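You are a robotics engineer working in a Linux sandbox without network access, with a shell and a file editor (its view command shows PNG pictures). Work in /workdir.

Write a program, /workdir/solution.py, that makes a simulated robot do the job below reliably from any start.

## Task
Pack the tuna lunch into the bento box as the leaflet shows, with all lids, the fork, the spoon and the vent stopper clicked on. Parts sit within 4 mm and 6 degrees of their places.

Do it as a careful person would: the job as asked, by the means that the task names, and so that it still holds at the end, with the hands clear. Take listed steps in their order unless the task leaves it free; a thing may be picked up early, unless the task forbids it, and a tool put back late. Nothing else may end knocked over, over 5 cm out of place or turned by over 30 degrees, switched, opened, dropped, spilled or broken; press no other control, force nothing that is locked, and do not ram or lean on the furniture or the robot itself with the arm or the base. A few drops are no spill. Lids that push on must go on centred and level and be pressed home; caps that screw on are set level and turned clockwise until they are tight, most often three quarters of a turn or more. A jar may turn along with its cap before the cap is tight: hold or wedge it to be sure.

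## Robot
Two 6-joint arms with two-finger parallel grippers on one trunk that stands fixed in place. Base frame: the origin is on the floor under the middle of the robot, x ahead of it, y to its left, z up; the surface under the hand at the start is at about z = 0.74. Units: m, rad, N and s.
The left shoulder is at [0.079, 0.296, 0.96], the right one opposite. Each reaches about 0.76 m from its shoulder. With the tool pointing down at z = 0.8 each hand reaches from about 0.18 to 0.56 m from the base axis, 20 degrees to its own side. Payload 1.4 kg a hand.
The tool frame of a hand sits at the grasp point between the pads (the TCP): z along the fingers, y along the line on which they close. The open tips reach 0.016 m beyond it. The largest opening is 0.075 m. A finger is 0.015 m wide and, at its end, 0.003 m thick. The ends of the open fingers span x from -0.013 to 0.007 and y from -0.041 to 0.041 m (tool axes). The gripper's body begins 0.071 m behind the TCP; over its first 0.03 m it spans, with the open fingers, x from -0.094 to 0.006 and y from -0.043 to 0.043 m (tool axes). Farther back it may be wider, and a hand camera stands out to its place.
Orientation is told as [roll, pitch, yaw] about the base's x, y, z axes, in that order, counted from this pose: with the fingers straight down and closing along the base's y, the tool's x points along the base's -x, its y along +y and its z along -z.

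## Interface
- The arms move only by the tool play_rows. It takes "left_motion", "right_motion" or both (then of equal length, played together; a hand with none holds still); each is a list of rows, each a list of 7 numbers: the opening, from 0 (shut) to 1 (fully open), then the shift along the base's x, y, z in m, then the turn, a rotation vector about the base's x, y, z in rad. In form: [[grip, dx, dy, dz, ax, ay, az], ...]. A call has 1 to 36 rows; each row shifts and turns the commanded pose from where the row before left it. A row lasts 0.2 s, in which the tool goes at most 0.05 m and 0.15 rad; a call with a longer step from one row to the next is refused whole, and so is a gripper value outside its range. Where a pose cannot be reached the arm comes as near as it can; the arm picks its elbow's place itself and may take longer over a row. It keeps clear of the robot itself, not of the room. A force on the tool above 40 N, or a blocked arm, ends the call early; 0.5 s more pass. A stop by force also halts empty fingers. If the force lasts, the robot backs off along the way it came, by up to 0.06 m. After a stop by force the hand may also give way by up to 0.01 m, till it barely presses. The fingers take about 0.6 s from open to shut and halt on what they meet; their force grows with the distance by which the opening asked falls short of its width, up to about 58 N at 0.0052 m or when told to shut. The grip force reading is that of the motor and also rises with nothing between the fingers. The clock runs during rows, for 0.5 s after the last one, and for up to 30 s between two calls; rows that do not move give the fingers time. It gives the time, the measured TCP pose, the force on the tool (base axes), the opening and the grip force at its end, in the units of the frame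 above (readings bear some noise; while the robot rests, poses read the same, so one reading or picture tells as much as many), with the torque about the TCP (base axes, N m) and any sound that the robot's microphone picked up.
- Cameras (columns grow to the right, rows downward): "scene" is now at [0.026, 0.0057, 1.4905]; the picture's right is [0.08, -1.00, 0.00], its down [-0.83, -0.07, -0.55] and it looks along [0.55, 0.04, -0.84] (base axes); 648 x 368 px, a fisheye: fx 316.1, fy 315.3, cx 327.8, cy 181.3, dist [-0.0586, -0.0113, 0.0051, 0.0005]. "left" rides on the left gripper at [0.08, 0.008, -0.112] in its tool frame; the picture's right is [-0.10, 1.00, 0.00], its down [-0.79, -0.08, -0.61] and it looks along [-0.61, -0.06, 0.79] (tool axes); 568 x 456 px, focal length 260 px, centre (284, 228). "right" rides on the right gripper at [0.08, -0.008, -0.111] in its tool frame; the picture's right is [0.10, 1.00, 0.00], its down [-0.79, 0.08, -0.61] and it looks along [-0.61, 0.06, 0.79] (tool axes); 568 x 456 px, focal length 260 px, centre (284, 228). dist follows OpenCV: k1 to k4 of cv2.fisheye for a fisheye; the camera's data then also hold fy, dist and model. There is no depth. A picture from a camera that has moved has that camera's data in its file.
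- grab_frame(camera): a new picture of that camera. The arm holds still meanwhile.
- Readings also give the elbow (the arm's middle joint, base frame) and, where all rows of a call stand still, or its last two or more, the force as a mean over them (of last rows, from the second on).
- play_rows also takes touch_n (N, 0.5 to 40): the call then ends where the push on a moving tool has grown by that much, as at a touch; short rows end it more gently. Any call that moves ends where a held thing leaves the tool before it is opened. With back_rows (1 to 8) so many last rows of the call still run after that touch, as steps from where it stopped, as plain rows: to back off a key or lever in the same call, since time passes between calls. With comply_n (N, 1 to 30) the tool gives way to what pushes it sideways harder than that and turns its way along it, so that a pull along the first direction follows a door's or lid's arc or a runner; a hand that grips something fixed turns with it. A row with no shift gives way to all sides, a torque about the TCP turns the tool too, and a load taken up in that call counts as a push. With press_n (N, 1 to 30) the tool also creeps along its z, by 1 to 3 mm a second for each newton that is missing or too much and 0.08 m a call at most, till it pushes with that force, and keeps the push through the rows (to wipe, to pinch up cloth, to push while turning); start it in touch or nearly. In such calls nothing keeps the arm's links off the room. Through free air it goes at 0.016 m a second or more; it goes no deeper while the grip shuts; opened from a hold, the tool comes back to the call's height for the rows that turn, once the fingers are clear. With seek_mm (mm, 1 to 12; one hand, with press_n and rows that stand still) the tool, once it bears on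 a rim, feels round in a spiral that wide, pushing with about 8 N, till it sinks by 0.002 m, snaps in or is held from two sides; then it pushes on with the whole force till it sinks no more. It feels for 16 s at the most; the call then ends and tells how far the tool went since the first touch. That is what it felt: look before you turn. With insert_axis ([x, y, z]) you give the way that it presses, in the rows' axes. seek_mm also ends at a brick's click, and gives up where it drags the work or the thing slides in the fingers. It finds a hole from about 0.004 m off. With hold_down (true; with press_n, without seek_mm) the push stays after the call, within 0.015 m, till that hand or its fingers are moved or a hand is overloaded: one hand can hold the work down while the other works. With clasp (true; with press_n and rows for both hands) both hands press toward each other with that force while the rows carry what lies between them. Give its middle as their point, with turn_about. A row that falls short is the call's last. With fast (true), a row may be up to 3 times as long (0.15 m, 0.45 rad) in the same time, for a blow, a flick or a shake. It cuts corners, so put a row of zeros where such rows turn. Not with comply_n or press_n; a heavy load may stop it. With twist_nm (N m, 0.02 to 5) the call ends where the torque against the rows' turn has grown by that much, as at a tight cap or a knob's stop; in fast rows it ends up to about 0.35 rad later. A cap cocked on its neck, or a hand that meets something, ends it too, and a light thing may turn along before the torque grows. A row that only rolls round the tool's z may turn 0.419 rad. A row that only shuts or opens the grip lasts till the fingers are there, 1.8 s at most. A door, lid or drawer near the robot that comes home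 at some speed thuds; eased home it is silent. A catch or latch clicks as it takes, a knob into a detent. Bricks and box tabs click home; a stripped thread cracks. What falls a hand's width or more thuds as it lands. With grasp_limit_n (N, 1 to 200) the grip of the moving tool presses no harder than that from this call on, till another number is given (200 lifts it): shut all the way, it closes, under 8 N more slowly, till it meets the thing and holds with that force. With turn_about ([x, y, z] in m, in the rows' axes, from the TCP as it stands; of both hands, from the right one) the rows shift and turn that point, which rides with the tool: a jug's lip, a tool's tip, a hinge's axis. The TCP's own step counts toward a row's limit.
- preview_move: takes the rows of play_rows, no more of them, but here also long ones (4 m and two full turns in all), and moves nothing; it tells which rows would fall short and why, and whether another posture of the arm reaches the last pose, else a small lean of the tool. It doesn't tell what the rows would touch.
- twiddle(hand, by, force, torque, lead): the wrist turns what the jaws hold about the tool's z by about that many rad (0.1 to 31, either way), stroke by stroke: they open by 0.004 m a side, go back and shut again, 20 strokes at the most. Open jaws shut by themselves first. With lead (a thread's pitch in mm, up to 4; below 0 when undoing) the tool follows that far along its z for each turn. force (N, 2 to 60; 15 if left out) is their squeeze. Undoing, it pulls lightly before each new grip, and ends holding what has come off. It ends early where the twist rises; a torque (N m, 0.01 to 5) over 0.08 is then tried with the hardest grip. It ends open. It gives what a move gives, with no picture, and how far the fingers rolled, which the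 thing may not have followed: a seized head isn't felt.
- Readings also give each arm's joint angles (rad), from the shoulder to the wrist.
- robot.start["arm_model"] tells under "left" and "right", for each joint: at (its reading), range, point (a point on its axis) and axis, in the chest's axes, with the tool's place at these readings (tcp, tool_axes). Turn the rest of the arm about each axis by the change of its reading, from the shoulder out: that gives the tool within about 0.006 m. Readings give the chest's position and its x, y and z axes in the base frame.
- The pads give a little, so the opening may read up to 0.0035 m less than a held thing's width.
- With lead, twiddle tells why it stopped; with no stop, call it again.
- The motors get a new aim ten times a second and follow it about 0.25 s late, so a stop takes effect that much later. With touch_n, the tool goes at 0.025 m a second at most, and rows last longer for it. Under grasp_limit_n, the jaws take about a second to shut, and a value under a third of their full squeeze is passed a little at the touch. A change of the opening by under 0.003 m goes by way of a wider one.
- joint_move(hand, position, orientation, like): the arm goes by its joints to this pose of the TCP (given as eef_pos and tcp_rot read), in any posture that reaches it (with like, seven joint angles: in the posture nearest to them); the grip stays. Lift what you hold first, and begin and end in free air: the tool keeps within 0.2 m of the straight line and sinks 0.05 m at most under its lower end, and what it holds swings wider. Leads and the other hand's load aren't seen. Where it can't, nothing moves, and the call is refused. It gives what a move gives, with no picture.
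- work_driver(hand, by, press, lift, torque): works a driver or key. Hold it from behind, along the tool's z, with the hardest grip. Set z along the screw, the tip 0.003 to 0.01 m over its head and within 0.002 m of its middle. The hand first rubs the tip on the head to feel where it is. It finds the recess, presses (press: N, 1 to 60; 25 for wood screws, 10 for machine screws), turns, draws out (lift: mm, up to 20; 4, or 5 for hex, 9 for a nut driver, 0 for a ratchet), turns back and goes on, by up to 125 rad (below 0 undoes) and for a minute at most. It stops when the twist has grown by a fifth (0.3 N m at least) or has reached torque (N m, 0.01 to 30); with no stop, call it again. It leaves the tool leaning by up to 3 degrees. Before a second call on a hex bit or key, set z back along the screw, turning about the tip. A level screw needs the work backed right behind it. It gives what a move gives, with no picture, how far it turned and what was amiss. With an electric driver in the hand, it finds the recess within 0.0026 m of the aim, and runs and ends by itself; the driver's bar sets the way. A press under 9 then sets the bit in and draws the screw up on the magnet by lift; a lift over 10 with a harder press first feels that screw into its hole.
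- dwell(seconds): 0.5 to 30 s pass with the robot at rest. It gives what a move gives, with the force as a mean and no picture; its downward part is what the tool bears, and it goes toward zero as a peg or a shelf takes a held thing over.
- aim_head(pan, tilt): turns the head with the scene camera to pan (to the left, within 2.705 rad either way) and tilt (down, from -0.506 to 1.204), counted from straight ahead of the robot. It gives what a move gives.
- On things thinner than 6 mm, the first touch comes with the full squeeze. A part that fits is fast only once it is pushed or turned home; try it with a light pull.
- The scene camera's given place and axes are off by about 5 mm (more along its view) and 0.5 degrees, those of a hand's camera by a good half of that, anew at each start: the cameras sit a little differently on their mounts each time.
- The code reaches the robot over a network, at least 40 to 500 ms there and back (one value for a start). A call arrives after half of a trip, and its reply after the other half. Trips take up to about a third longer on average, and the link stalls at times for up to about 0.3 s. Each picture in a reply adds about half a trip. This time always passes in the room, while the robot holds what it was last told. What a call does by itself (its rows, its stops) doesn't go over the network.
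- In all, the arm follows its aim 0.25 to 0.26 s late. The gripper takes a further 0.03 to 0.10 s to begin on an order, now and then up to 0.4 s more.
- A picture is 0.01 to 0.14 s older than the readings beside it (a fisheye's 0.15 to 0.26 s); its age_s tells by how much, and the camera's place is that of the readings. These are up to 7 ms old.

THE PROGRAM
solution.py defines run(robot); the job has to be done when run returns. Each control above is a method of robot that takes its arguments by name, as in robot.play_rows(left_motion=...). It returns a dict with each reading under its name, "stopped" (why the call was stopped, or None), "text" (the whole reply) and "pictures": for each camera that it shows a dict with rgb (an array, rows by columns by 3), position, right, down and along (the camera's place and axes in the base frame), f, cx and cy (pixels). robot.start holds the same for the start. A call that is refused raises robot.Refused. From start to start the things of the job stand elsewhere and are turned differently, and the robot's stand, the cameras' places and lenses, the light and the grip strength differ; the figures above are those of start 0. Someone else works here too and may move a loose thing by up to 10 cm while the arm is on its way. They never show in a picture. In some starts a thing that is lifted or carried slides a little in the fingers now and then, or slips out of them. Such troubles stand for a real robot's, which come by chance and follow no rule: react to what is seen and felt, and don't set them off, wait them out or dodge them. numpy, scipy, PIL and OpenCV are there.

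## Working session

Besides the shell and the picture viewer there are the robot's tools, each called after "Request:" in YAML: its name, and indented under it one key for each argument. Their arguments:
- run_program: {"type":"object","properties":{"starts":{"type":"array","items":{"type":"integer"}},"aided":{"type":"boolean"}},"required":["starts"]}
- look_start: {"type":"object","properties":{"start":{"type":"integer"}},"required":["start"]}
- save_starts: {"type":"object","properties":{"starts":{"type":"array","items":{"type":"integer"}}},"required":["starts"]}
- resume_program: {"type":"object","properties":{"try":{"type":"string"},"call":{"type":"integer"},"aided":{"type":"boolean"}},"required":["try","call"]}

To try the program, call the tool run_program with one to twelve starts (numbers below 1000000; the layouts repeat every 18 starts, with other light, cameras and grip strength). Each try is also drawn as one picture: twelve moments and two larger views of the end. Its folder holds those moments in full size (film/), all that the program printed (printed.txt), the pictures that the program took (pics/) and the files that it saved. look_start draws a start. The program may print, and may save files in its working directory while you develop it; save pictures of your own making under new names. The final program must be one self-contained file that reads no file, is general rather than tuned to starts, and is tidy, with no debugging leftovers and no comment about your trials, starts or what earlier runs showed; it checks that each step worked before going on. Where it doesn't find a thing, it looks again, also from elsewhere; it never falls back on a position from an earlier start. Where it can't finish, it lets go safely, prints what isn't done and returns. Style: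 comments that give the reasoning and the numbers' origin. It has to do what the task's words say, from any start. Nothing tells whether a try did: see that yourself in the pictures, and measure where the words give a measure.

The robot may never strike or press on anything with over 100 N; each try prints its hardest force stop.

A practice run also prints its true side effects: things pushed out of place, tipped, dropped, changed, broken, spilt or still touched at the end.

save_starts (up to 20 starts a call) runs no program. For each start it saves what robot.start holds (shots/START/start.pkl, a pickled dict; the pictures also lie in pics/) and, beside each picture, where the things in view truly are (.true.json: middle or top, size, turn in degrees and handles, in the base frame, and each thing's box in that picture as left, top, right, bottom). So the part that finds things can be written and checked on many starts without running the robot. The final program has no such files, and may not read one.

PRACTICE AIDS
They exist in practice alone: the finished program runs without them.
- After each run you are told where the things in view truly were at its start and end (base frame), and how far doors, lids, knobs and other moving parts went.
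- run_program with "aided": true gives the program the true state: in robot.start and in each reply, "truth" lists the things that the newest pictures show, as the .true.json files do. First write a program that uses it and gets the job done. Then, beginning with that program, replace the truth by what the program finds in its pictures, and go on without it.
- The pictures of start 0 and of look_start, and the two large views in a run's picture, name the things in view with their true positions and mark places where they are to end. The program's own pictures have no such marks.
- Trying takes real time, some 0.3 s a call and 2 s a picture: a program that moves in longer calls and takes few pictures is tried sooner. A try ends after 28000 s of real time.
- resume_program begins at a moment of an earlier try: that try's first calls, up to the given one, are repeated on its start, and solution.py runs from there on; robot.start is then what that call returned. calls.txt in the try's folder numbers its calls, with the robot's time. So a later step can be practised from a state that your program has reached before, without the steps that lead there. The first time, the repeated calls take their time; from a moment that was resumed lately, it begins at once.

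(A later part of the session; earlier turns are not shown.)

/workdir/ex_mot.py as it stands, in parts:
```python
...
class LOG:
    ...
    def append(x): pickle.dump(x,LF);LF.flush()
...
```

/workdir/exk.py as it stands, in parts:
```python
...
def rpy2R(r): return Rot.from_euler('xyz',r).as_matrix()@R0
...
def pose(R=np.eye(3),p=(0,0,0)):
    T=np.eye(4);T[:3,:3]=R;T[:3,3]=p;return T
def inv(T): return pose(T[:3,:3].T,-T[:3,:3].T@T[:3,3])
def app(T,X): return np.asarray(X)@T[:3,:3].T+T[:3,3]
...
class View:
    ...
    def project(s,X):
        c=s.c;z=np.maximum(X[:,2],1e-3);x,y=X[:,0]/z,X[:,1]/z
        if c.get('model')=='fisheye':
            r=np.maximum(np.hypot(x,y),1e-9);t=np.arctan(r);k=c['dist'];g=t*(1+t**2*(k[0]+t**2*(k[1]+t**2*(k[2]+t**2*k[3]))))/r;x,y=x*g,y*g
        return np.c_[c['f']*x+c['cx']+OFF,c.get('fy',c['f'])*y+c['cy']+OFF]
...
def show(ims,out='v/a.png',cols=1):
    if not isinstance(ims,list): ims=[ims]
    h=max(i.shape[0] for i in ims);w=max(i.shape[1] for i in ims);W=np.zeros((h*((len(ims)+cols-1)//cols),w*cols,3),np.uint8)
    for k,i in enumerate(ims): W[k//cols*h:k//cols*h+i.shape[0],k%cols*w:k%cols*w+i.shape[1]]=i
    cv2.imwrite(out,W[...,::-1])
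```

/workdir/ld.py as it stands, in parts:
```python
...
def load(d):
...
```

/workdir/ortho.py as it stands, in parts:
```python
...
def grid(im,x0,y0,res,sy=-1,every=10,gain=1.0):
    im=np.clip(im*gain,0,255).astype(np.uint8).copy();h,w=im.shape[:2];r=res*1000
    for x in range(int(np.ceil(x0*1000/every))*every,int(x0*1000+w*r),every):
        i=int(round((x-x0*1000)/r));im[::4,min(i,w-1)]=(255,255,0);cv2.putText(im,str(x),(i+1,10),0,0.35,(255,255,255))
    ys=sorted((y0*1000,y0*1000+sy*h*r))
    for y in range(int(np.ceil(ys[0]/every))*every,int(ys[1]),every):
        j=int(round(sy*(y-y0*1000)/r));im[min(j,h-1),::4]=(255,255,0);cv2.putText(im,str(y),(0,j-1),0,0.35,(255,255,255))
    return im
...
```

```bash
cd /workdir; cat ex_lib.py ex_kin.py ex_mot.py ex_vis.py
```

```text
import numpy as np, cv2, pickle, json, time
from scipy.spatial.transform import Rotation as Rot
R0=np.diag([-1.,1.,-1.])
def rpy2R(r): return Rot.from_euler('xyz',r).as_matrix()@R0
def R2rpy(R): return Rot.from_matrix(R@R0.T).as_euler('xyz')
def rv(R): return Rot.from_matrix(R).as_rotvec()
def Rv(v): return Rot.from_rotvec(v).as_matrix()
def camR(c): return np.array([c['right'],c['down'],c['along']],float).T
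def ray(c,u,v):
    if c.get('model')=='fisheye':
        K=np.array([[c['f'],0,c['cx']],[0,c['fy'],c['cy']],[0,0,1.]])
        x,y=cv2.fisheye.undistortPoints(np.array([[[u,v]]],float),K,np.array(c['dist'],float))[0,0]
    else: x,y=(u-c['cx'])/c['f'],(v-c['cy'])/c['f']
    return camR(c)@np.array([x,y,1.])
def hit(c,u,v,z):
    d=ray(c,u,v);p=np.array(c['position']);return p+d*(z-p[2])/d[2]
class Kin:
    def __init__(s,start,h):
        m=start['arm_model'][h];k=[0,1,3,4,5,6]
        s.at=np.array(m['at'])[k];s.lo,s.hi=np.array(m['range'])[k].T
        s.pt=np.array(m['point'])[k]+np.array(start['chest position']);s.ax=np.array(m['axis'])[k];s.ax/=np.linalg.norm(s.ax,axis=1)[:,None]
        s.p=np.array(m['tcp'])+np.array(start['chest position']);u,_,v=np.linalg.svd(np.array(m['tool_axes']).T);s.R=u@v
    def fk(s,q,jac=False):
        R=np.eye(3);t=np.zeros(3);A=[];P=[]
        for i in range(6):
            A.append(R@s.ax[i]);P.append(R@s.pt[i]+t)
            r=cv2.Rodrigues(s.ax[i]*(q[i]-s.at[i]))[0]
            t=t+R@(s.pt[i]-r@s.pt[i]);R=R@r
        p=R@s.p+t;R=R@s.R
        if not jac: return p,R
        A=np.array(A);P=np.array(P)
        return p,R,np.vstack([np.cross(A,p-P).T,A.T]),P
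    def ik(s,p,R,q=None):
        if q is None:
            az=np.arctan2(p[1]-s.pt[0][1],p[0]-s.pt[0][0]);yaw=R2rpy(R)[2]
            q=np.array([az*s.ax[0][2],0.5,1.5,1.1,1.57,np.clip((az-yaw)*s.ax[0][2],-2,2)])
        q=np.array(q,float)
        for _ in range(60):
            a,b,J,_=s.fk(q,True);e=np.r_[p-a,0.3*cv2.Rodrigues(R@b.T)[0].ravel()];J[3:]*=0.3
            if np.linalg.norm(e)<1e-5: return q
            d=np.linalg.solve(J.T@J+1e-5*np.eye(6),J.T@e);q=np.clip(q+d*min(1,0.4/np.abs(d).max()),s.lo,s.hi)
        return None
def joints(r,h): return np.array(r[h+'_joint angles'])[[0,1,3,4,5,6]]
LF=open('log.pkl','wb')
class LOG:
    @staticmethod
    def append(x): pickle.dump(x,LF);LF.flush()
class Rec:
    def __init__(s,r): s.r=r;s.start=r.start;s.Refused=r.Refused;LOG.append(('start',{},r.start))
    def __getattr__(s,n):
        f=getattr(s.r,n)
        def g(**k):
            r=f(**k);LOG.append((n,k,r));return r
        return g
class Arm:
    def __init__(s,robot,h):
        s.r=robot;s.h=h;s.last=robot.start;s.K=Kin(robot.start,h)
        s.p=np.array(robot.start[h+'_eef_pos']);s.R=rpy2R(robot.start[h+'_tcp_rot']);s.g=1.
    def meas(s): return np.array(s.last[s.h+'_eef_pos']),rpy2R(s.last[s.h+'_tcp_rot'])
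    def move(s,p=None,rpy=None,R=None,g=None,step=0.04,hold=2,quiet=True,**kw):
        p=s.p if p is None else np.array(p,float)
        if rpy is not None: R=rpy2R(rpy)
        R=s.R if R is None else R
        if g is not None: s.g=g
        if s.K.ik(p,R) is None: print('unreachable',p,R2rpy(R)); return None
        d=p-s.p;w=rv(R@s.R.T)
        n=int(max(1,np.ceil(np.linalg.norm(d)/step),np.ceil(np.linalg.norm(w)/0.14)))
        rows=[[s.g,*(d/n),*(w/n)]]*n+[[s.g,0,0,0,0,0,0]]*hold
        rows=[[float(x) for x in r] for r in rows]
        for i in range(0,len(rows),36):
            s.last=s.r.play_rows(**{s.h+'_motion':rows[i:i+36]},**kw)
        s.p,s.R=p,R;s.last['cmd']=(s.h,p,R)
        mp,mR=s.meas();L=s.last
        bad=np.linalg.norm(mp-p)>0.016 or np.linalg.norm(rv(mR@R.T))>0.06 or L['stopped']
        if bad or not quiet: print(s.h,'t',L['time_s'],'cmd',p.round(4),'err',((mp-p)*1000).round(1),np.degrees(rv(mR@R.T)).round(1),'F',L[s.h+'_contact_force'],'gap',L[s.h+'_finger_gap'],L['stopped'])
        if bad: print([l for l in L['text'].split('\n') if not l.startswith(('left_','right_','chest','head','time'))]); s.p,s.R=mp,mR
        return s.last
def snap(robot,cam,tag=''):
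    LOG.append(('tag',tag,{}));return robot.grab_frame(camera=cam)
def save(): pass
def pose(R=np.eye(3),p=(0,0,0)):
    T=np.eye(4);T[:3,:3]=R;T[:3,3]=p;return T
def inv(T): return pose(T[:3,:3].T,-T[:3,:3].T@T[:3,3])
def app(T,X): return np.asarray(X)@T[:3,:3].T+T[:3,3]
def Rz(a): return Rv([0,0,a])
def flat(x,y,z,yaw=0): return pose(Rz(yaw),(x,y,z))
def unit(v): return v/np.maximum(np.linalg.norm(v,axis=-1,keepdims=True),1e-12)
def rrect(a,b,r=0,n=5,at=(0,0)):
    if r<=0: return np.array([[a,-b],[a,b],[-a,b],[-a,-b]],float)+at
    out=[]
    for k,(sx,sy) in enumerate(((1,1),(-1,1),(-1,-1),(1,-1))):
        t=(k+np.linspace(0,1,n+1))*np.pi/2
        out.append(np.c_[sx*(a-r)+r*np.cos(t),sy*(b-r)+r*np.sin(t)])
    return np.vstack(out)+at
def disc(r,n=32,at=(0,0)):
    t=np.arange(n)*2*np.pi/n;return r/np.cos(np.pi/n)**0.5*np.c_[np.cos(t),np.sin(t)]+at
def side_normals(poly):
    d=unit(np.roll(poly,-1,0)-poly);return np.c_[d[:,1],-d[:,0],np.zeros(len(d))]
def planes(poly,z0,z1):
    n=side_normals(poly)
    return np.vstack([n,[0,0,1],[0,0,-1]]),np.r_[(n[:,:2]*poly).sum(1),z1,-z0]
def span(pl,X,D):
    d=D@pl[0].T;s=pl[1]-X@pl[0].T
    t=s/np.where(np.abs(d)<1e-9,1e-9,d)
    return np.where(d<=-1e-9,t,-9).max(1),np.where(d>-1e-9,t,9).min(1)
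class Solid:
    def __init__(s,poly,z0,z1,colour,bevel=0.,inner=None,floor=None,step=0.003,weight=1.):
        s.colour=colour;s.out=planes(poly,z0,z1);s.cav=None if inner is None else planes(inner,floor,z1+1)
        s.verts=np.vstack([np.c_[poly,np.full(len(poly),z)] for z in (z0,z1)])
        s.mid=s.verts.mean(0);s.rad=np.linalg.norm(s.verts-s.mid,axis=1).max()
        E=[];up=np.array([0,0,1.])
        def add(a,b,n1,n2,kind):
            L=np.linalg.norm(b-a);k=max(1,int(round(L/step)))
            for f in (np.arange(k)+.5)/k: E.append(np.r_[a+(b-a)*f,(b-a)/L,n1,n2,kind,bevel,weight*min(1,L/k/0.003)])
        for P,sg,za in ((poly,1,z0),(inner,-1,floor)):
            if P is None: continue
            N=side_normals(P)*sg
            for i in range(len(P)):
                a,b=P[i],P[(i+1)%len(P)]
                add(np.r_[a,z1],np.r_[b,z1],N[i],up,0)
                add(np.r_[a,za],np.r_[b,za],N[i],-up*sg,0 if sg>0 else 2)
                sharp=N[i-1]@N[i]<0.7
                if sg>0 or sharp: add(np.r_[a,za],np.r_[a,z1],N[i-1],N[i],(0 if sharp else 1) if sg>0 else 2)
        s.E=np.array(E)
    def depth(s,X,D,L):
        """first distance along rays at which they pass through material (inf if none)"""
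        out=np.full(len(X),np.inf);v=s.mid-X;t=np.clip((v*D).sum(1),0,L)
        k=np.flatnonzero(((v-D*t[:,None])**2).sum(1)<s.rad**2)
        if not len(k): return out
        a,b=span(s.out,X[k],D[k]);a=np.maximum(a,0);b=np.minimum(b,L[k]);ln=b-a
        if s.cav is not None:
            c,d=span(s.cav,X[k],D[k]);c=np.maximum(c,a);d=np.minimum(d,b);ln=ln-np.maximum(d-c,0)
            a=np.where((d>c)&(c<=a+1e-6),d,a)
        out[k]=np.where(ln>0.0003,a,np.inf);return out
class Model:
    def __init__(s,solids):
        s.solids=solids;s.E=np.vstack([x.E for x in solids]);s.col=np.concatenate([[x.colour]*len(x.E) for x in solids])
        s.verts=np.vstack([x.verts for x in solids])
def cast(world,X,D,L):
    best=np.full(len(X),np.inf);col=np.full(len(X),-1)
    for m,T in world:
        Xo=(X-T[:3,3])@T[:3,:3];Do=D@T[:3,:3]
        for so in m.solids:
            t=so.depth(Xo,Do,L);k=t<best;best[k]=t[k];col[k]=so.colour
    return best,col
class View:
    def __init__(s,pic):
        s.c=pic;s.T=pose(camR(pic),pic['position']);s.rgb=pic['rgb'];s.h,s.w=s.rgb.shape[:2]
        s.img=cv2.GaussianBlur(s.rgb.astype(np.float32),(0,0),0.6);s.maps={}
    def project(s,X):
        c=s.c;z=np.maximum(X[:,2],1e-3);x,y=X[:,0]/z,X[:,1]/z
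        if c.get('model')=='fisheye':
            r=np.maximum(np.hypot(x,y),1e-9);t=np.arctan(r);k=c['dist'];g=t*(1+t**2*(k[0]+t**2*(k[1]+t**2*(k[2]+t**2*k[3]))))/r;x,y=x*g,y*g
        return np.c_[c['f']*x+c['cx']+OFF,c.get('fy',c['f'])*y+c['cy']+OFF]
    def likeness(s,col):
        if col not in s.maps: s.maps[col]=likeness(s,col)
        return s.maps[col]
OFF=-0.5
TEAL=0
def likeness(v,col):
    hsv=cv2.cvtColor(v.img/255,cv2.COLOR_RGB2HSV)
    return (np.clip((35-np.abs(hsv[...,0]-182))/10,0,1)*np.clip((hsv[...,1]-0.12)/0.12,0,1)).astype(np.float32)
def visible(view,model,T,world):
    """T: model in camera frame; world: [(model,T in camera frame)] incl. itself."""
    E=model.E;R=T[:3,:3];P=app(T,E[:,:3]);t=E[:,3:6]@R.T;n1=E[:,6:9]@R.T;n2=E[:,9:12]@R.T;kind=E[:,12];bev=E[:,13:14]
    D=unit(-P);f1=(n1*D).sum(1)>0;f2=(n2*D).sum(1)>0;sil=(f1!=f2)&(kind<2)
    ok=(sil|(f1&f2&(kind!=1)))&(P[:,2]>0.03)
    m=unit(np.cross(t,D));m*=np.sign((m*(n1+n2)).sum(1))[:,None]
    Q=P+np.where((kind==0)[:,None],bev*(np.where(sil[:,None],m,unit(n1+n2))-n1-n2),0)
    uv=view.project(Q);ok&=(uv[:,0]>3)&(uv[:,0]<view.w-4)&(uv[:,1]>3)&(uv[:,1]<view.h-4)&(np.abs((t*D).sum(1))<0.97)
    k=np.flatnonzero(ok);L=np.linalg.norm(P[k],axis=1)
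    k=k[np.isinf(cast(world,P[k]+0.0003*unit(n1+n2)[k],D[k],L)[0])]
    far=cast(world,np.zeros((len(k),3)),unit(P[k]+0.0015*m[k]),np.full(len(k),2.))[1]
    far=np.where(sil[k],far,model.col[k])
    Q,m,t,uv=Q[k],m[k],t[k],uv[k]
    tt=unit(view.project(Q+1e-4*t)-uv);n=np.c_[tt[:,1],-tt[:,0]];n*=np.sign(((view.project(Q+1e-4*m)-uv)*n).sum(1))[:,None]
    c1,c2=(n1*D).sum(1)[k],(n2*D).sum(1)[k];graze=np.where(sil[k],np.maximum(c1,c2),np.minimum(c1,c2))<0.25
    top=(kind[k]==0)&(E[k,11]>0.9)&(c2>0.3);pol=top*np.sign((n1[k]*m).sum(1))
    return dict(X=app(inv(T),Q),uv=uv,n=n,t=tt,col=model.col[k],far=far,w=E[k,14],k=k,sil=sil[k],graze=graze,pol=pol)
def sample(img,uv): return cv2.remap(img,uv[...,0].astype(np.float32),uv[...,1].astype(np.float32),cv2.INTER_LINEAR,borderMode=cv2.BORDER_REPLICATE)
def candidates(view,S,reach,keep=4):
    o=np.arange(-reach-3,reach+4.);uv=S['uv'][:,None]+S['n'][:,None]*o[None,:,None]
    I0,I1,I2=(sample(view.img,uv+S['t'][:,None]*j) for j in (-1.2,0,1.2));I=(I0+I1+I2)/3
    dI=np.pad((I[:,2:]-I[:,:-2])/2,((0,0),(1,1),(0,0)));G=np.sqrt((dI*dI).sum(2))
    Gt=(((I2-I0)[:,3:-3]/2.4)**2).sum(2)
    c,l,r=G[:,3:-3],G[:,2:-4],G[:,4:-2];peak=(c>l)&(c>=r)
    pos=o[3:-3]+np.clip(0.5*(l-r)/np.minimum(l-2*c+r,-1e-6),-.5,.5)
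    rel=c/(np.sqrt((I[:,3:-3]**2).sum(2))+30);near=cv2.dilate(G,np.ones((1,7),np.uint8))[:,3:-3]
    q=peak*rel**2/(rel**2+0.025**2)*c*c/(c*c+4*Gt+1e-6)*np.clip(c/(near+1e-6)*1.6,0,1)**2
    cls=(S['col']!=S['far'])[:,None];gz=S['graze'][:,None]
    lit=np.where(dI[:,3:-3].sum(2)*S['pol'][:,None]>0,0.1,1)
    for col in np.unique(S['col']):
        k=S['col']==col;A=sample(view.likeness(col),uv[k]);a=np.maximum(A[:,1:-5],A[:,:-6]);b=np.minimum(A[:,5:-1],A[:,6:])
        base=np.where(gz[k],0.25,0.05)
        q[k]*=np.where(cls[k],base+(1-base)*np.clip(a-b,0,1),0.6*lit[k]*np.where(gz[k],np.maximum(a,b),np.minimum(a,b)))
    q*=(uv[:,3:-3,0]>2)&(uv[:,3:-3,0]<view.w-3)&(uv[:,3:-3,1]>2)&(uv[:,3:-3,1]<view.h-3)
    j=np.argsort(-q,1)[:,:keep];return np.take_along_axis(pos,j,1),np.take_along_axis(q,j,1)
def jac(view,X,n):
    uv=view.project(X);g=np.stack([((view.project(X+1e-5*e)-uv)*n).sum(1)/1e-5 for e in np.eye(3)],1)
    return uv,g
def twist(x,c): 
    R=Rv(x[3:]);return pose(R,x[:3]+c-R@c)
RNG=np.random.default_rng(0)
def search(J,pos,q,w0,x0,cov,starts):
    """best x for residuals pos-Jx with a Gaussian prior N(x0,cov); linearised at x=0"""
    L=np.linalg.cholesky(cov);A=(J@L).astype(np.float32);pos=(pos-(J@x0)[:,None]).astype(np.float32);q=q.astype(np.float32);n=A.shape[1]
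    spread=np.sqrt(np.median((A*A).sum(1)));AA=(A[:,:,None]*A[:,None]).reshape(len(A),-1);w0=w0.astype(np.float32)
    Z=RNG.normal(size=(starts,n)).astype(np.float32)*0.8;Z[0]=0
    def step(Z,s):
        d=pos-(Z@A.T)[...,None];W=q/(1+(d/s)**2)**2;t=W.sum(2);w=w0*t/(t+0.15);r=(W*d).sum(2)/(t+1e-9)
        H=(w@AA).reshape(-1,n,n)*(GAIN/s**2)+np.eye(n);g=(w*r)@A*(GAIN/s**2)-Z
        return Z+np.linalg.solve(H,g[...,None])[...,0].astype(np.float32),GAIN*(w0*np.log1p(t/0.15)).sum(1)-0.5*(Z*Z).sum(1),w,r
    for s in np.geomspace(max(spread*0.8,1.5),1.2,8 if starts>1 else 3): Z=step(Z,s)[0]
    if starts>1:
        for _ in range(2):
            Z=Z[np.argsort(-step(Z,1.2)[1])[:max(1,starts//4)]];w=step(Z[:1],1.2)[2][0]
            # retry round the best along the weakly fixed directions
            C=np.linalg.cholesky(np.linalg.inv((w@AA).reshape(n,n)/w.sum()/9+np.eye(n)+1e-6*np.eye(n)))
            Z=np.vstack([Z,Z[:1]+(RNG.normal(size=(starts-len(Z),n))@C.T*0.7)]).astype(np.float32)
            for s in (3,2,1.5,1.2,1.2): Z[1:]=step(Z[1:],s)[0]
    Z=Z[[np.argmax(step(Z,1.0)[1])]]
    for _ in range(3): Z,ll,w,r=step(Z,0.9)
    return x0+L@Z[0],w[0],r[0],ll[0]
GAIN=0.25
def fit(view,model,T,others=(),sig=(0.02,0.1),reaches=(40,15,5,3),only_outline=False,cov=None,centre=None,starts=12):
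    c=app(T,model.verts.mean(0)) if centre is None else centre;T0=T;x=np.zeros(6)
    cov=np.diag(np.repeat(np.array(sig)**2,3)) if cov is None else cov
    for reach in reaches:
        S=visible(view,model,T,[(model,T),*others])
        if len(S['uv'])<10: return None
        pos,q=candidates(view,S,reach);X=app(T,S['X']);uv,g=jac(view,X,S['n']);J=np.c_[g,np.cross(X-c-x[:3],g)]
        if reach==reaches[0]: x,w,r,ll=search(J,pos+(J@x)[:,None],q,S['w'],np.zeros(6),cov,starts if reach>3 else 1)
        else:
            Hp=np.linalg.inv(cov);Hl=(J.T@J)/len(J)/(reach/2.5)**2;cv=np.linalg.inv(Hp+Hl)
            x,w,r,ll=search(J,pos+(J@x)[:,None],q,S['w'],cv@Hl@x,cv,starts if reach>4 else 1)
        T=twist(x,c)@T0
    return dict(T=T,S=S,r=r,w=w,H=(J.T*w)@J,c=c,x=x,score=w.sum()/S['w'].sum())
def draw(view,items,scale=3,crop=None):
    im=cv2.resize(view.rgb,None,fx=scale,fy=scale,interpolation=cv2.INTER_CUBIC)
    for m,T in items:
        S=visible(view,m,T,items)
        for u,c,f in zip(S['uv'],S['col'],S['far']): cv2.circle(im,tuple(np.round(((u+.5)*scale-.5)*16).astype(int)),12,(255,0,0) if c!=f else (255,255,0),-1,cv2.LINE_AA,4)
    if crop: im=im[crop[1]*scale:crop[3]*scale,crop[0]*scale:crop[2]*scale]
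    return im
def show(ims,out='v/a.png',cols=1):
    if not isinstance(ims,list): ims=[ims]
    h=max(i.shape[0] for i in ims);w=max(i.shape[1] for i in ims);W=np.zeros((h*((len(ims)+cols-1)//cols),w*cols,3),np.uint8)
    for k,i in enumerate(ims): W[k//cols*h:k//cols*h+i.shape[0],k%cols*w:k%cols*w+i.shape[1]]=i
    cv2.imwrite(out,W[...,::-1])
```

```bash
cd /workdir; cat ld.py ortho.py mont.py t3b.py t6.py ex3.py truths.py; ls runs runs/005_start3 | head -40
```

```text
from exk import *
def records(d):
    f=open(d+'/log.pkl','rb')
    while True:
        try: x=pickle.load(f)
        except EOFError: return
        if isinstance(x,list): yield from x
        else: yield x
def load(d):
    out=[];prev=last=None;tag=None
    for n,k,r in records(d):
        if n=='start': start=last=r
        elif n=='tag': tag=k
        elif n=='grab_frame':
            c=k['camera'];out.append(dict(cam=c,pic=r['pictures'][c],truth={t['name']:t for t in r.get('truth',[])},rd=last,prev=prev,tag=r.get('tag',tag)))
        elif 'left_eef_pos' in r: prev=last;last=r
    return start,out
from ld import *
def ortho(views,o,u,v,nu,nv,res,world=None,nrm=None,minc=0.3):
    """views: list of (View, T object in camera). plane o+u*i*res+v*j*res"""
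    I,J=np.meshgrid(np.arange(nu),np.arange(nv));X=(np.array(o)+I[...,None]*res*np.array(u)+J[...,None]*res*np.array(v)).reshape(-1,3)
    acc=np.zeros((nv,nu,3));W=np.zeros((nv,nu))
    for vw,T in views:
        Xc=app(T,X);uv=vw.project(Xc).reshape(nv,nu,2);im=cv2.remap(vw.rgb.astype(np.float32),uv[...,0].astype(np.float32),uv[...,1].astype(np.float32),cv2.INTER_CUBIC)
        ok=(uv[...,0]>1)&(uv[...,0]<vw.w-2)&(uv[...,1]>1)&(uv[...,1]<vw.h-2)&(Xc[:,2].reshape(nv,nu)>0.02)
        if not hasattr(vw,'gm'):
            h=cv2.cvtColor(vw.img/255,cv2.COLOR_RGB2HSV);g=((h[...,1]<0.3)&(h[...,2]<0.45));g[:170]=0;g[320:]=1;vw.gm=cv2.dilate(g.astype(np.uint8),np.ones((7,7))).astype(np.float32)
        ok&=sample(vw.gm,uv)<0.5
        D=unit(-Xc);d=np.linalg.norm(Xc,axis=1)
        w=ok/d.reshape(nv,nu)**4
        if nrm is not None: w=w*((D@(T[:3,:3]@nrm))>minc).reshape(nv,nu)
        if world:
            Xs=Xc.reshape(nv,nu,3)[::6,::6];sh=Xs.shape[:2];Xs=Xs.reshape(-1,3)
            vis=np.isinf(cast([(world,T)],Xs+unit(-Xs)*0.003,unit(-Xs),np.linalg.norm(Xs,axis=1))[0]).reshape(sh).astype(np.uint8)
            w=w*cv2.resize(cv2.erode(vis,np.ones((3,3))),(nu,nv))
        acc+=im*w[...,None];W+=w
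    return np.clip(acc/np.maximum(W,1e-9)[...,None],0,255)
def grid(im,x0,y0,res,sy=-1,every=10,gain=1.0):
    im=np.clip(im*gain,0,255).astype(np.uint8).copy();h,w=im.shape[:2];r=res*1000
    for x in range(int(np.ceil(x0*1000/every))*every,int(x0*1000+w*r),every):
        i=int(round((x-x0*1000)/r));im[::4,min(i,w-1)]=(255,255,0);cv2.putText(im,str(x),(i+1,10),0,0.35,(255,255,255))
    ys=sorted((y0*1000,y0*1000+sy*h*r))
    for y in range(int(np.ceil(ys[0]/every))*every,int(ys[1]),every):
        j=int(round(sy*(y-y0*1000)/r));im[min(j,h-1),::4]=(255,255,0);cv2.putText(im,str(y),(0,j-1),0,0.35,(255,255,255))
    return im
def points_of(model,T,k):
    E=model.E[k];R=T[:3,:3];P=app(T,E[:,:3]);t=E[:,3:6]@R.T;n1=E[:,6:9]@R.T;n2=E[:,9:12]@R.T;kind=E[:,12];bev=E[:,13:14]
    D=unit(-P);sil=((n1*D).sum(1)>0)!=((n2*D).sum(1)>0)
    m=unit(np.cross(t,D));m*=np.sign((m*(n1+n2)).sum(1))[:,None]
    return P+np.where((kind==0)[:,None],bev*(np.where(sil[:,None],m,unit(n1+n2))-n1-n2),0)
def optimise(mk,par,V,free,its=3,reaches=(3,),sig=(0.01,0.05),others=None,prior=1.0):
    """par in mm; V list of [view,T] updated in place"""
    par=dict(par)
    for it in range(its):
        M=mk(par);Ms=[]
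        for k in free:
            for d in (0.01,-0.01):
                m=mk({**par,k:par[k]+d})
                if len(m.E)==len(M.E): break
            Ms.append((m,d))
        A=np.eye(len(free))/prior**2*2;b=np.zeros(len(free));sc=[];rs=[]
        for e in V:
            v=e[0];F=fit(v,M,e[1],reaches=reaches,sig=sig,others=e[2] if len(e)>2 else ())
            if F is None: continue
            e[1]=T=F['T'];S=F['S'];X=points_of(M,T,S['k']);uv,g=jac(v,X,S['n']);J=np.c_[g,np.cross(X-X.mean(0),g)]
            K=np.stack([((v.project(points_of(m,T,S['k']))-uv)*S['n']).sum(1)/d for m,d in Ms],1);w=F['w'];r=F['r']
            H=(J.T*w)@J+np.diag(np.repeat(1/np.array(sig)**2,3));C=(J.T*w)@K
            A+=(K.T*w)@K-C.T@np.linalg.solve(H,C);b+=(K.T*w)@r-C.T@np.linalg.solve(H,(J.T*w)@r);sc.append(F['score']);rs.append(np.sqrt((w*r*r).sum()/w.sum()))
        x=np.linalg.solve(A,b)
        for k,d in zip(free,x): par[k]+=d
    print('score %.3f rms %.3f'%(np.mean(sc),np.mean(rs)),{k:round(float(par[k]),2) for k in free})
    return par
import sys
from PIL import Image, ImageDraw
def mont(files,out,cols=3,scale=1.0,crop=None):
    ims=[Image.open(f).convert('RGB') for f in files]
    if crop: ims=[i.crop(crop) for i in ims]
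    w,h=int(max(i.size[0] for i in ims)*scale),int(max(i.size[1] for i in ims)*scale)
    W=Image.new('RGB',(w*cols,h*((len(ims)+cols-1)//cols)))
    for k,(i,f) in enumerate(zip(ims,files)):
        i=i.resize((int(i.size[0]*scale),int(i.size[1]*scale)),Image.BICUBIC); ImageDraw.Draw(i).text((3,3),f.split('/')[-1][:-4],fill=(255,0,255))
        W.paste(i,((k%cols)*w,(k//cols)*h))
    W.save(out)
if __name__=='__main__':
    import argparse
    a=argparse.ArgumentParser();a.add_argument('files',nargs='+');a.add_argument('-c',type=int,default=3);a.add_argument('-s',type=float,default=1);a.add_argument('-k',default=None);a.add_argument('-o',default='v/a.png')
    a=a.parse_args();mont(a.files,a.o,a.c,a.s,tuple(map(int,a.k.split(','))) if a.k else None)
from t3 import *
mk0=mk
def mk(p):
    S=mk0(p).solids;p={k:v/1000 for k,v in p.items()}
    for u in (-1,1):
        for s in (-1,1): S.append(Solid(rrect(p['rd']/2,p['rt'],at=(s*(.125-p['rd']/2),p['sy']+u*p['sg'])),p['fl'],p['sh'],TEAL))
        S.append(Solid(rrect(p['rt'],p['rd']/2,at=(p['sx']+u*p['sg'],.085-p['rd']/2)),p['fl'],p['sh'],TEAL))
    return Model(S)
if __name__=='__main__':
    par,Ts=pickle.load(open('box1.pkl','rb'));par.update(rd=6,rt=1.3,sy=-12,sx=29,sg=3.6,sh=50,h=62,b=88,wall=3)
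    V=[]
    for st in (3,13,15): V+=[[View(p['pic'])] for p in load(f'runs/004_start{st}')[1]]
    for e,T in zip(V,Ts): e.append(T)
    for k in range(3): par=optimise(mk,par,V,[k for k in par if k not in('h','b')],its=2,reaches=(4,3))
    pickle.dump((par,[e[1] for e in V]),open('box2.pkl','wb'))
    show([draw(V[i][0],[(mk(par),V[i][1])],3,(60,0,568,230)) for i in (14,54)])
from ld import *
np.set_printoptions(linewidth=200,suppress=True,precision=2)
D,MM=pickle.load(open('kin2.pkl','rb'))
# consistency of joint angles, eef_pos, camera place
L=pickle.load(open('runs/004_start15/log.pkl','rb'));K=Kin(L[0][2],'left');E=[]
for n,k,r in L[1:60]:
    if n=='play_rows':
        p,R=K.fk(joints(r,'left'));E.append(np.r_[(np.array(r['left_eef_pos'])-p)*1000,np.degrees(rv(rpy2R(r['left_tcp_rot'])@R.T))])
print('eef-fk',np.mean(E[3:45],0),np.std(E[3:45],0))
def skew(v): return np.array([[0,-v[2],v[1]],[v[2],0,-v[0]],[-v[1],v[0],0]])
def tw(R,c,p): # columns: twist of frame (R at c) -> motion of tcp p
    return np.block([[R,-skew(p-c)@R],[np.zeros((3,3)),R]])
def feats(K,r,h,kinds):
    q=r['q'];p,R,J,P=K.fk(q,True);cam=pose(R,p)@MM[h];I=np.eye(3);F=[]
    F.append(tw(cam[:3,:3],cam[:3,3],p)*[.003,.003,.003,.005,.005,.005]);F.append(tw(I,r['B'][:3,3],p)*[.0003,.0003,.0003,0,0,.005])
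    if 'j' in kinds: F.append(J*0.04)
    if 'b' in kinds: F.append(tw(I,P[0],p)*[.01,.01,.01,.03,.03,.03])
    if 't' in kinds: F.append(tw(R,p,p)*[.005,.005,.005,.04,.04,.04])
    if 'w' in kinds: F.append(tw(I,p,p)*[.005,.005,.005,.04,.04,.04])
    if 's' in kinds: F+= [J*np.sin(q)*0.02,J*np.cos(q)*0.02]
    if '2' in kinds: F+= [J*np.sin(2*q)*0.01,J*np.cos(2*q)*0.01]
    if 'h' in kinds: F.append(J*np.sign(r['dq'])*0.005)
    if 'g' in kinds:
        c=p-R[:,2]*0.13-R[:,0]*0.03;g=np.array([np.cross(J[3:,i],c-P[i])[2] for i in range(6)]);F.append(J*g*0.1)
        F.append(J[:,1:2]*np.sin(q[1])*0.02)
    if 'l' in kinds:
        Rr=I
        for i in range(5):
            Rr=Rr@Rv(K.ax[i]*(q[i]-K.at[i]));F.append(tw(Rr,P[i+1],p)*[.003,.003,.003,.02,.02,.02])
    if 'p' in kinds:
        d=p-np.array([.4,0,.9]);F+=[np.eye(6)*[.05,.05,.05,.1,.1,.1]*x for x in d]
    if 'q' in kinds:
        F+=[np.eye(6)*[.005,.005,.005,.01,.01,.01]*x for x in q]
    return np.hstack(F)
if __name__=="__main__":
  pass
for kinds in () and ("j","jb",'jt','jw','tw','js','js2','jh','jg','jbt','jbtl','jbtlg','jbtls2','jp','twp','twq','jtwp','jtwq','jbtwlgs2hpq'):
    out=[]
    for (st,h),(K,rows) in D.items():
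        Fs=[feats(K,r,h,kinds) for r in rows];Y=[]
        for r in rows:
            t=r['B']@r['C']@inv(MM[h]);p,R=K.fk(r['q']);Y.append(np.r_[t[:3,3]-p,rv(t[:3,:3]@R.T)])
        w=1/np.array([.0007]*3+[.003]*3);A=np.array(Fs)*w[:,None];Y=np.array(Y)*w;e=[]
        for i in range(len(rows)):
            a=np.delete(A,i,0).reshape(-1,A.shape[2]);y=np.delete(Y,i,0).ravel();x=np.linalg.solve(a.T@a+np.eye(a.shape[1]),a.T@y);e.append((Y[i]-A[i]@x)/w)
        e=np.array(e);out+=[np.median(np.linalg.norm(e[:,:3],axis=1))*1000,np.degrees(np.median(np.linalg.norm(e[:,3:],axis=1)))]
    print(kinds.ljust(12),np.array(out[::2]),np.array(out[1::2]))
def run(robot):
    robot=Rec(robot)
    L=Arm(robot,'left');R=Arm(robot,'right')
    T={t['name']:t for t in robot.start['truth']};b=np.array(T['bento box']['centre'])
    R.move([0.25,-0.45,0.98],[0,0,-0.5])
    L.move([0.3,0.25,0.98],[0,0,0])
    p0=np.array([b[0]-0.02,b[1]+0.02,0.875]);L.move(p0,[0,0,-0.3]);q0=L.K.ik(L.p,L.R)
    for j,st in ((3,0.035),(4,0.035),(0,0.02),(1,0.02)):
        for k in [0,1,2,3,4,3,2,1,0,-1,-2,-3,-4,-3,-2,-1,0]:
            p,Rr=L.K.fk(q0+np.eye(6)[j]*k*st);L.move(p,R=Rr,hold=1);snap(robot,'left',f'j{j}')
    for k in [0,-1,-2,-3,-4,-3,-2,-1,0]:
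        L.move(p0+[0,0,k*0.01],R=L.K.fk(q0)[1],hold=1);snap(robot,'left','z')
    L.move([0.3,0.25,0.98],[0,0,0])
    L.move([0.36,0.12,0.92],[0,0,0])
    for g in (1,0.75,0.5,0.25,0): L.move(g=g,hold=4);snap(robot,'left','gap')
    R.move([0.3,-0.3,0.95],[0,0,0])
    for g in (1,0.5,0): R.move(g=g,hold=4);snap(robot,'right','gap')
    R.move([0.36,-0.16,0.95],[0,-0.9,1.3],g=1)
    for g in (0,1):
        for yaw in (0,-0.8,-1.5,0.7,1.3):
            L.move([0.38,0.08,0.88],[0,0,yaw],g=g);snap(robot,'right','other')
    L.move([0.3,0.25,0.98],[0,0,0])
import json,sys,collections
D=collections.defaultdict(dict)
for s in range(18):
    for c in ('scene','left','right'):
        for t in json.load(open(f'shots/{s}/pics/000_{c}.true.json'))['things']:
            D[t['name']][s]=t
for n,d in D.items():
    print(n, next(iter(d.values()))['size'], {k for t in d.values() for k in t}-{'name','centre','size','yaw','tilt','foot_top_z','box'})
    print('  '+' | '.join(f"{s}: {t['centre'][0]:.2f},{t['centre'][1]:.2f},{t['centre'][2]:.3f} y{t['yaw']:.0f}"+(f" T{t['tilt']}" if t['tilt'] else '') for s,t in sorted(d.items())))
runs:
002_start3
003_start3
004_start13
004_start15
004_start3
005_start15
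005_start3

runs/005_start3:
calls.txt
film
film.png
log.pkl
pics
printed.txt
solution.py
```

View /workdir/start0/pics/000_scene.png

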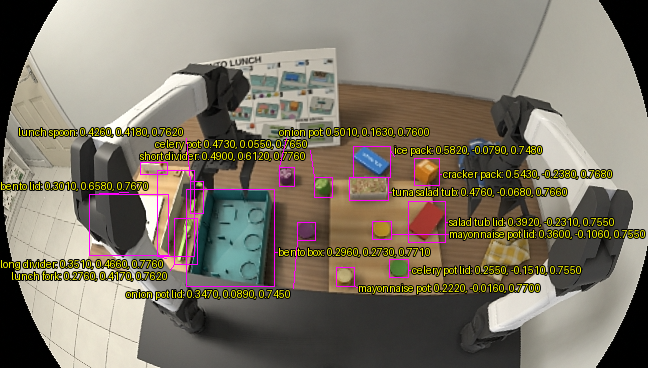

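```bash
cd /workdir; export OMP_NUM_THREADS=1; cat > t13.py <<'E'
from ld import *
s,P=load('runs/005_start3')
G=[p for p in P if p['tag']=='gap'];O=[p for p in P if p['tag']=='other']
print([(p['cam'],p['rd'][p['cam']+'_finger_gap']) for p in G])
show([cv2.resize(p['pic']['rgb'][130:330,130:440],None,fx=2,fy=2,interpolation=cv2.INTER_CUBIC) for p in G[:6]],'v/a.png',3)
show([p['pic']['rgb'] for p in (O[0],O[1],O[2],O[5],O[7],O[9])],'v/b.png',3)
E
python t13.py
```

```text
[('left', 0.075), ('left', 0.0561), ('left', 0.0383), ('left', 0.0189), ('left', 0.0), ('right', 0.0749), ('right', 0.0381), ('right', 0.0)]
```

View /workdir/v/a.png

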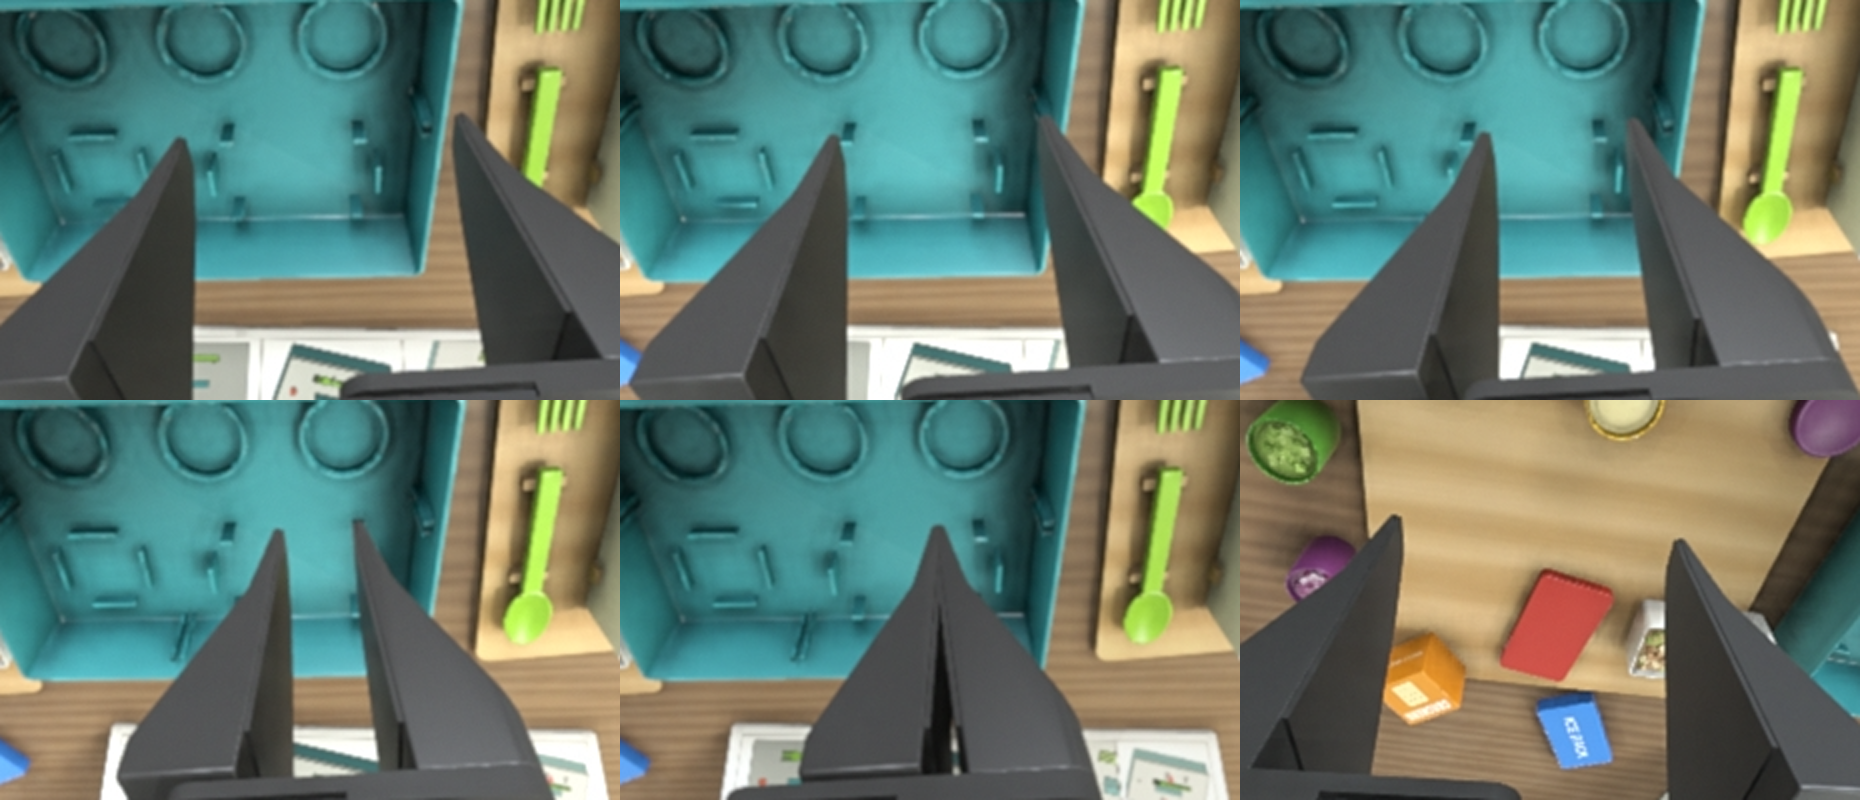

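View /workdir/v/b.png

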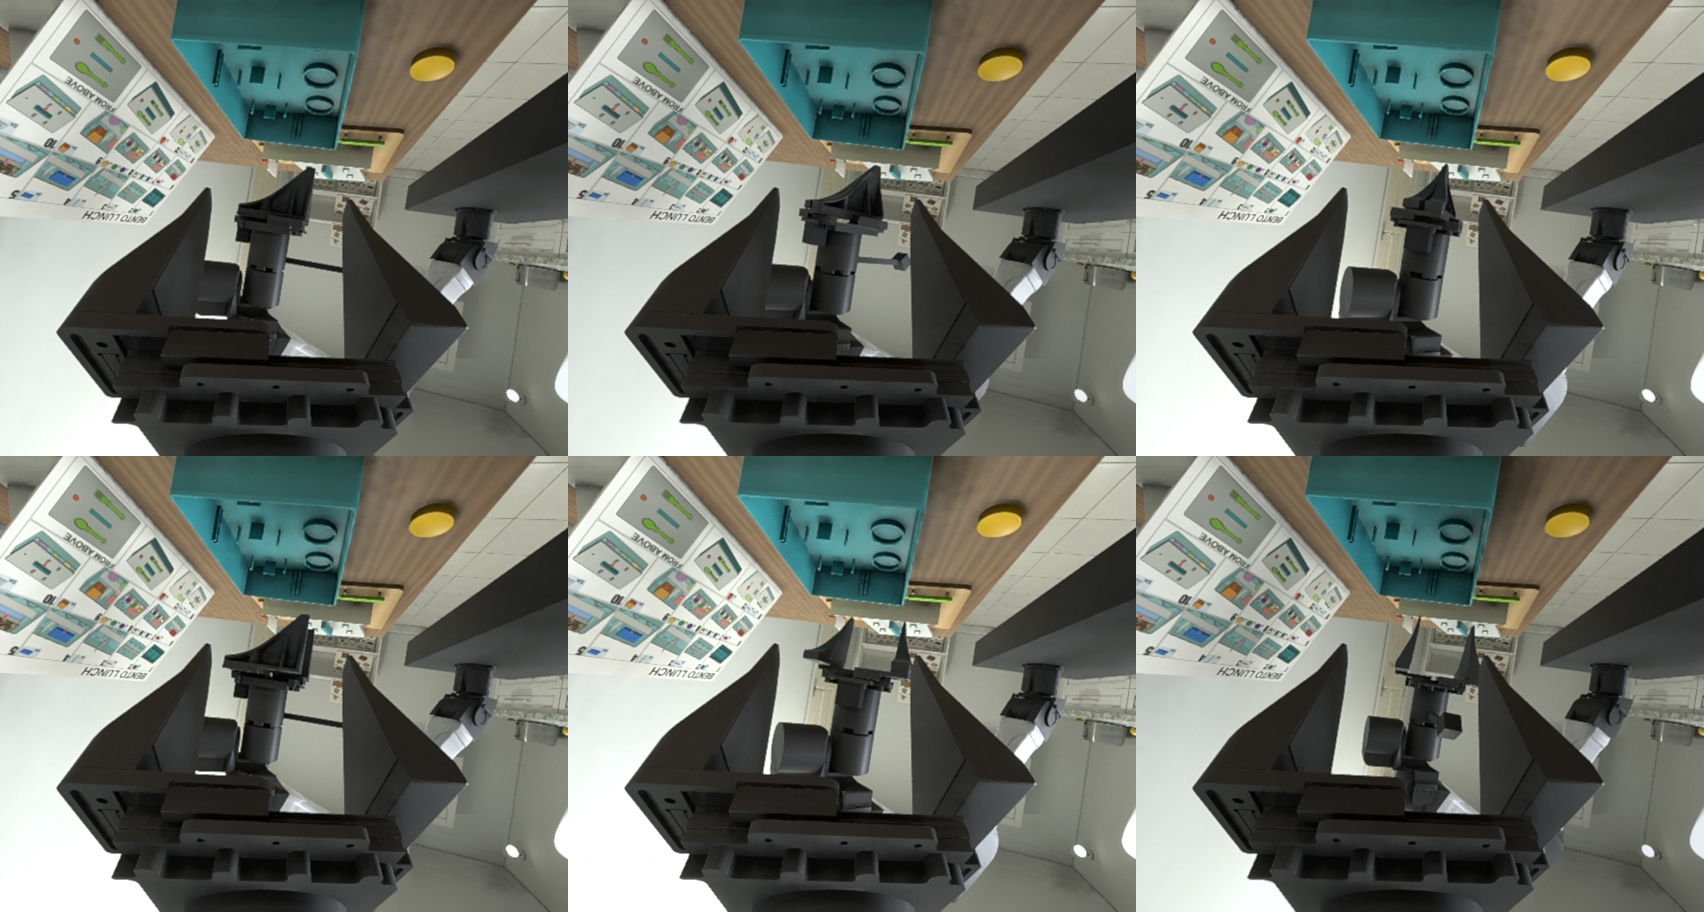

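```bash
cd /workdir; export OMP_NUM_THREADS=1; cat > t13.py <<'E'
from ortho import *
s,P=load('runs/005_start3')
O=[p for p in P if p['tag']=='other']
ims=[]
for i,(o,u) in zip((0,5,2,7,9),(((0.1,0,0),(-1,0,0)),((0.1,0,0),(-1,0,0)),((0,-.1,0),(0,1,0)),((0,-.1,0),(0,1,0)),((0,-.1,0),(0,1,0)))):
    p=O[i];v=View(p['pic']);T=inv(v.T)@pose(rpy2R(p['rd']['left_tcp_rot']),p['rd']['left_eef_pos'])
    res=0.0004;I,J=np.meshgrid(np.arange(550),np.arange(650));X=np.array(o)+[0,0,-0.21]+I[...,None]*res*np.array(u)+J[...,None]*res*np.array([0,0,1])
    uv=v.project(app(T,X.reshape(-1,3))).reshape(650,550,2);im=cv2.remap(v.rgb,uv[...,0].astype('f'),uv[...,1].astype('f'),cv2.INTER_CUBIC)
    im=(255*(im/255)**0.6)
    ims.append(grid(im,-0.1,-0.21,res,1,20))
show(ims,'v/a.png',3)
E
python t13.py
```

```text
(no output)
```

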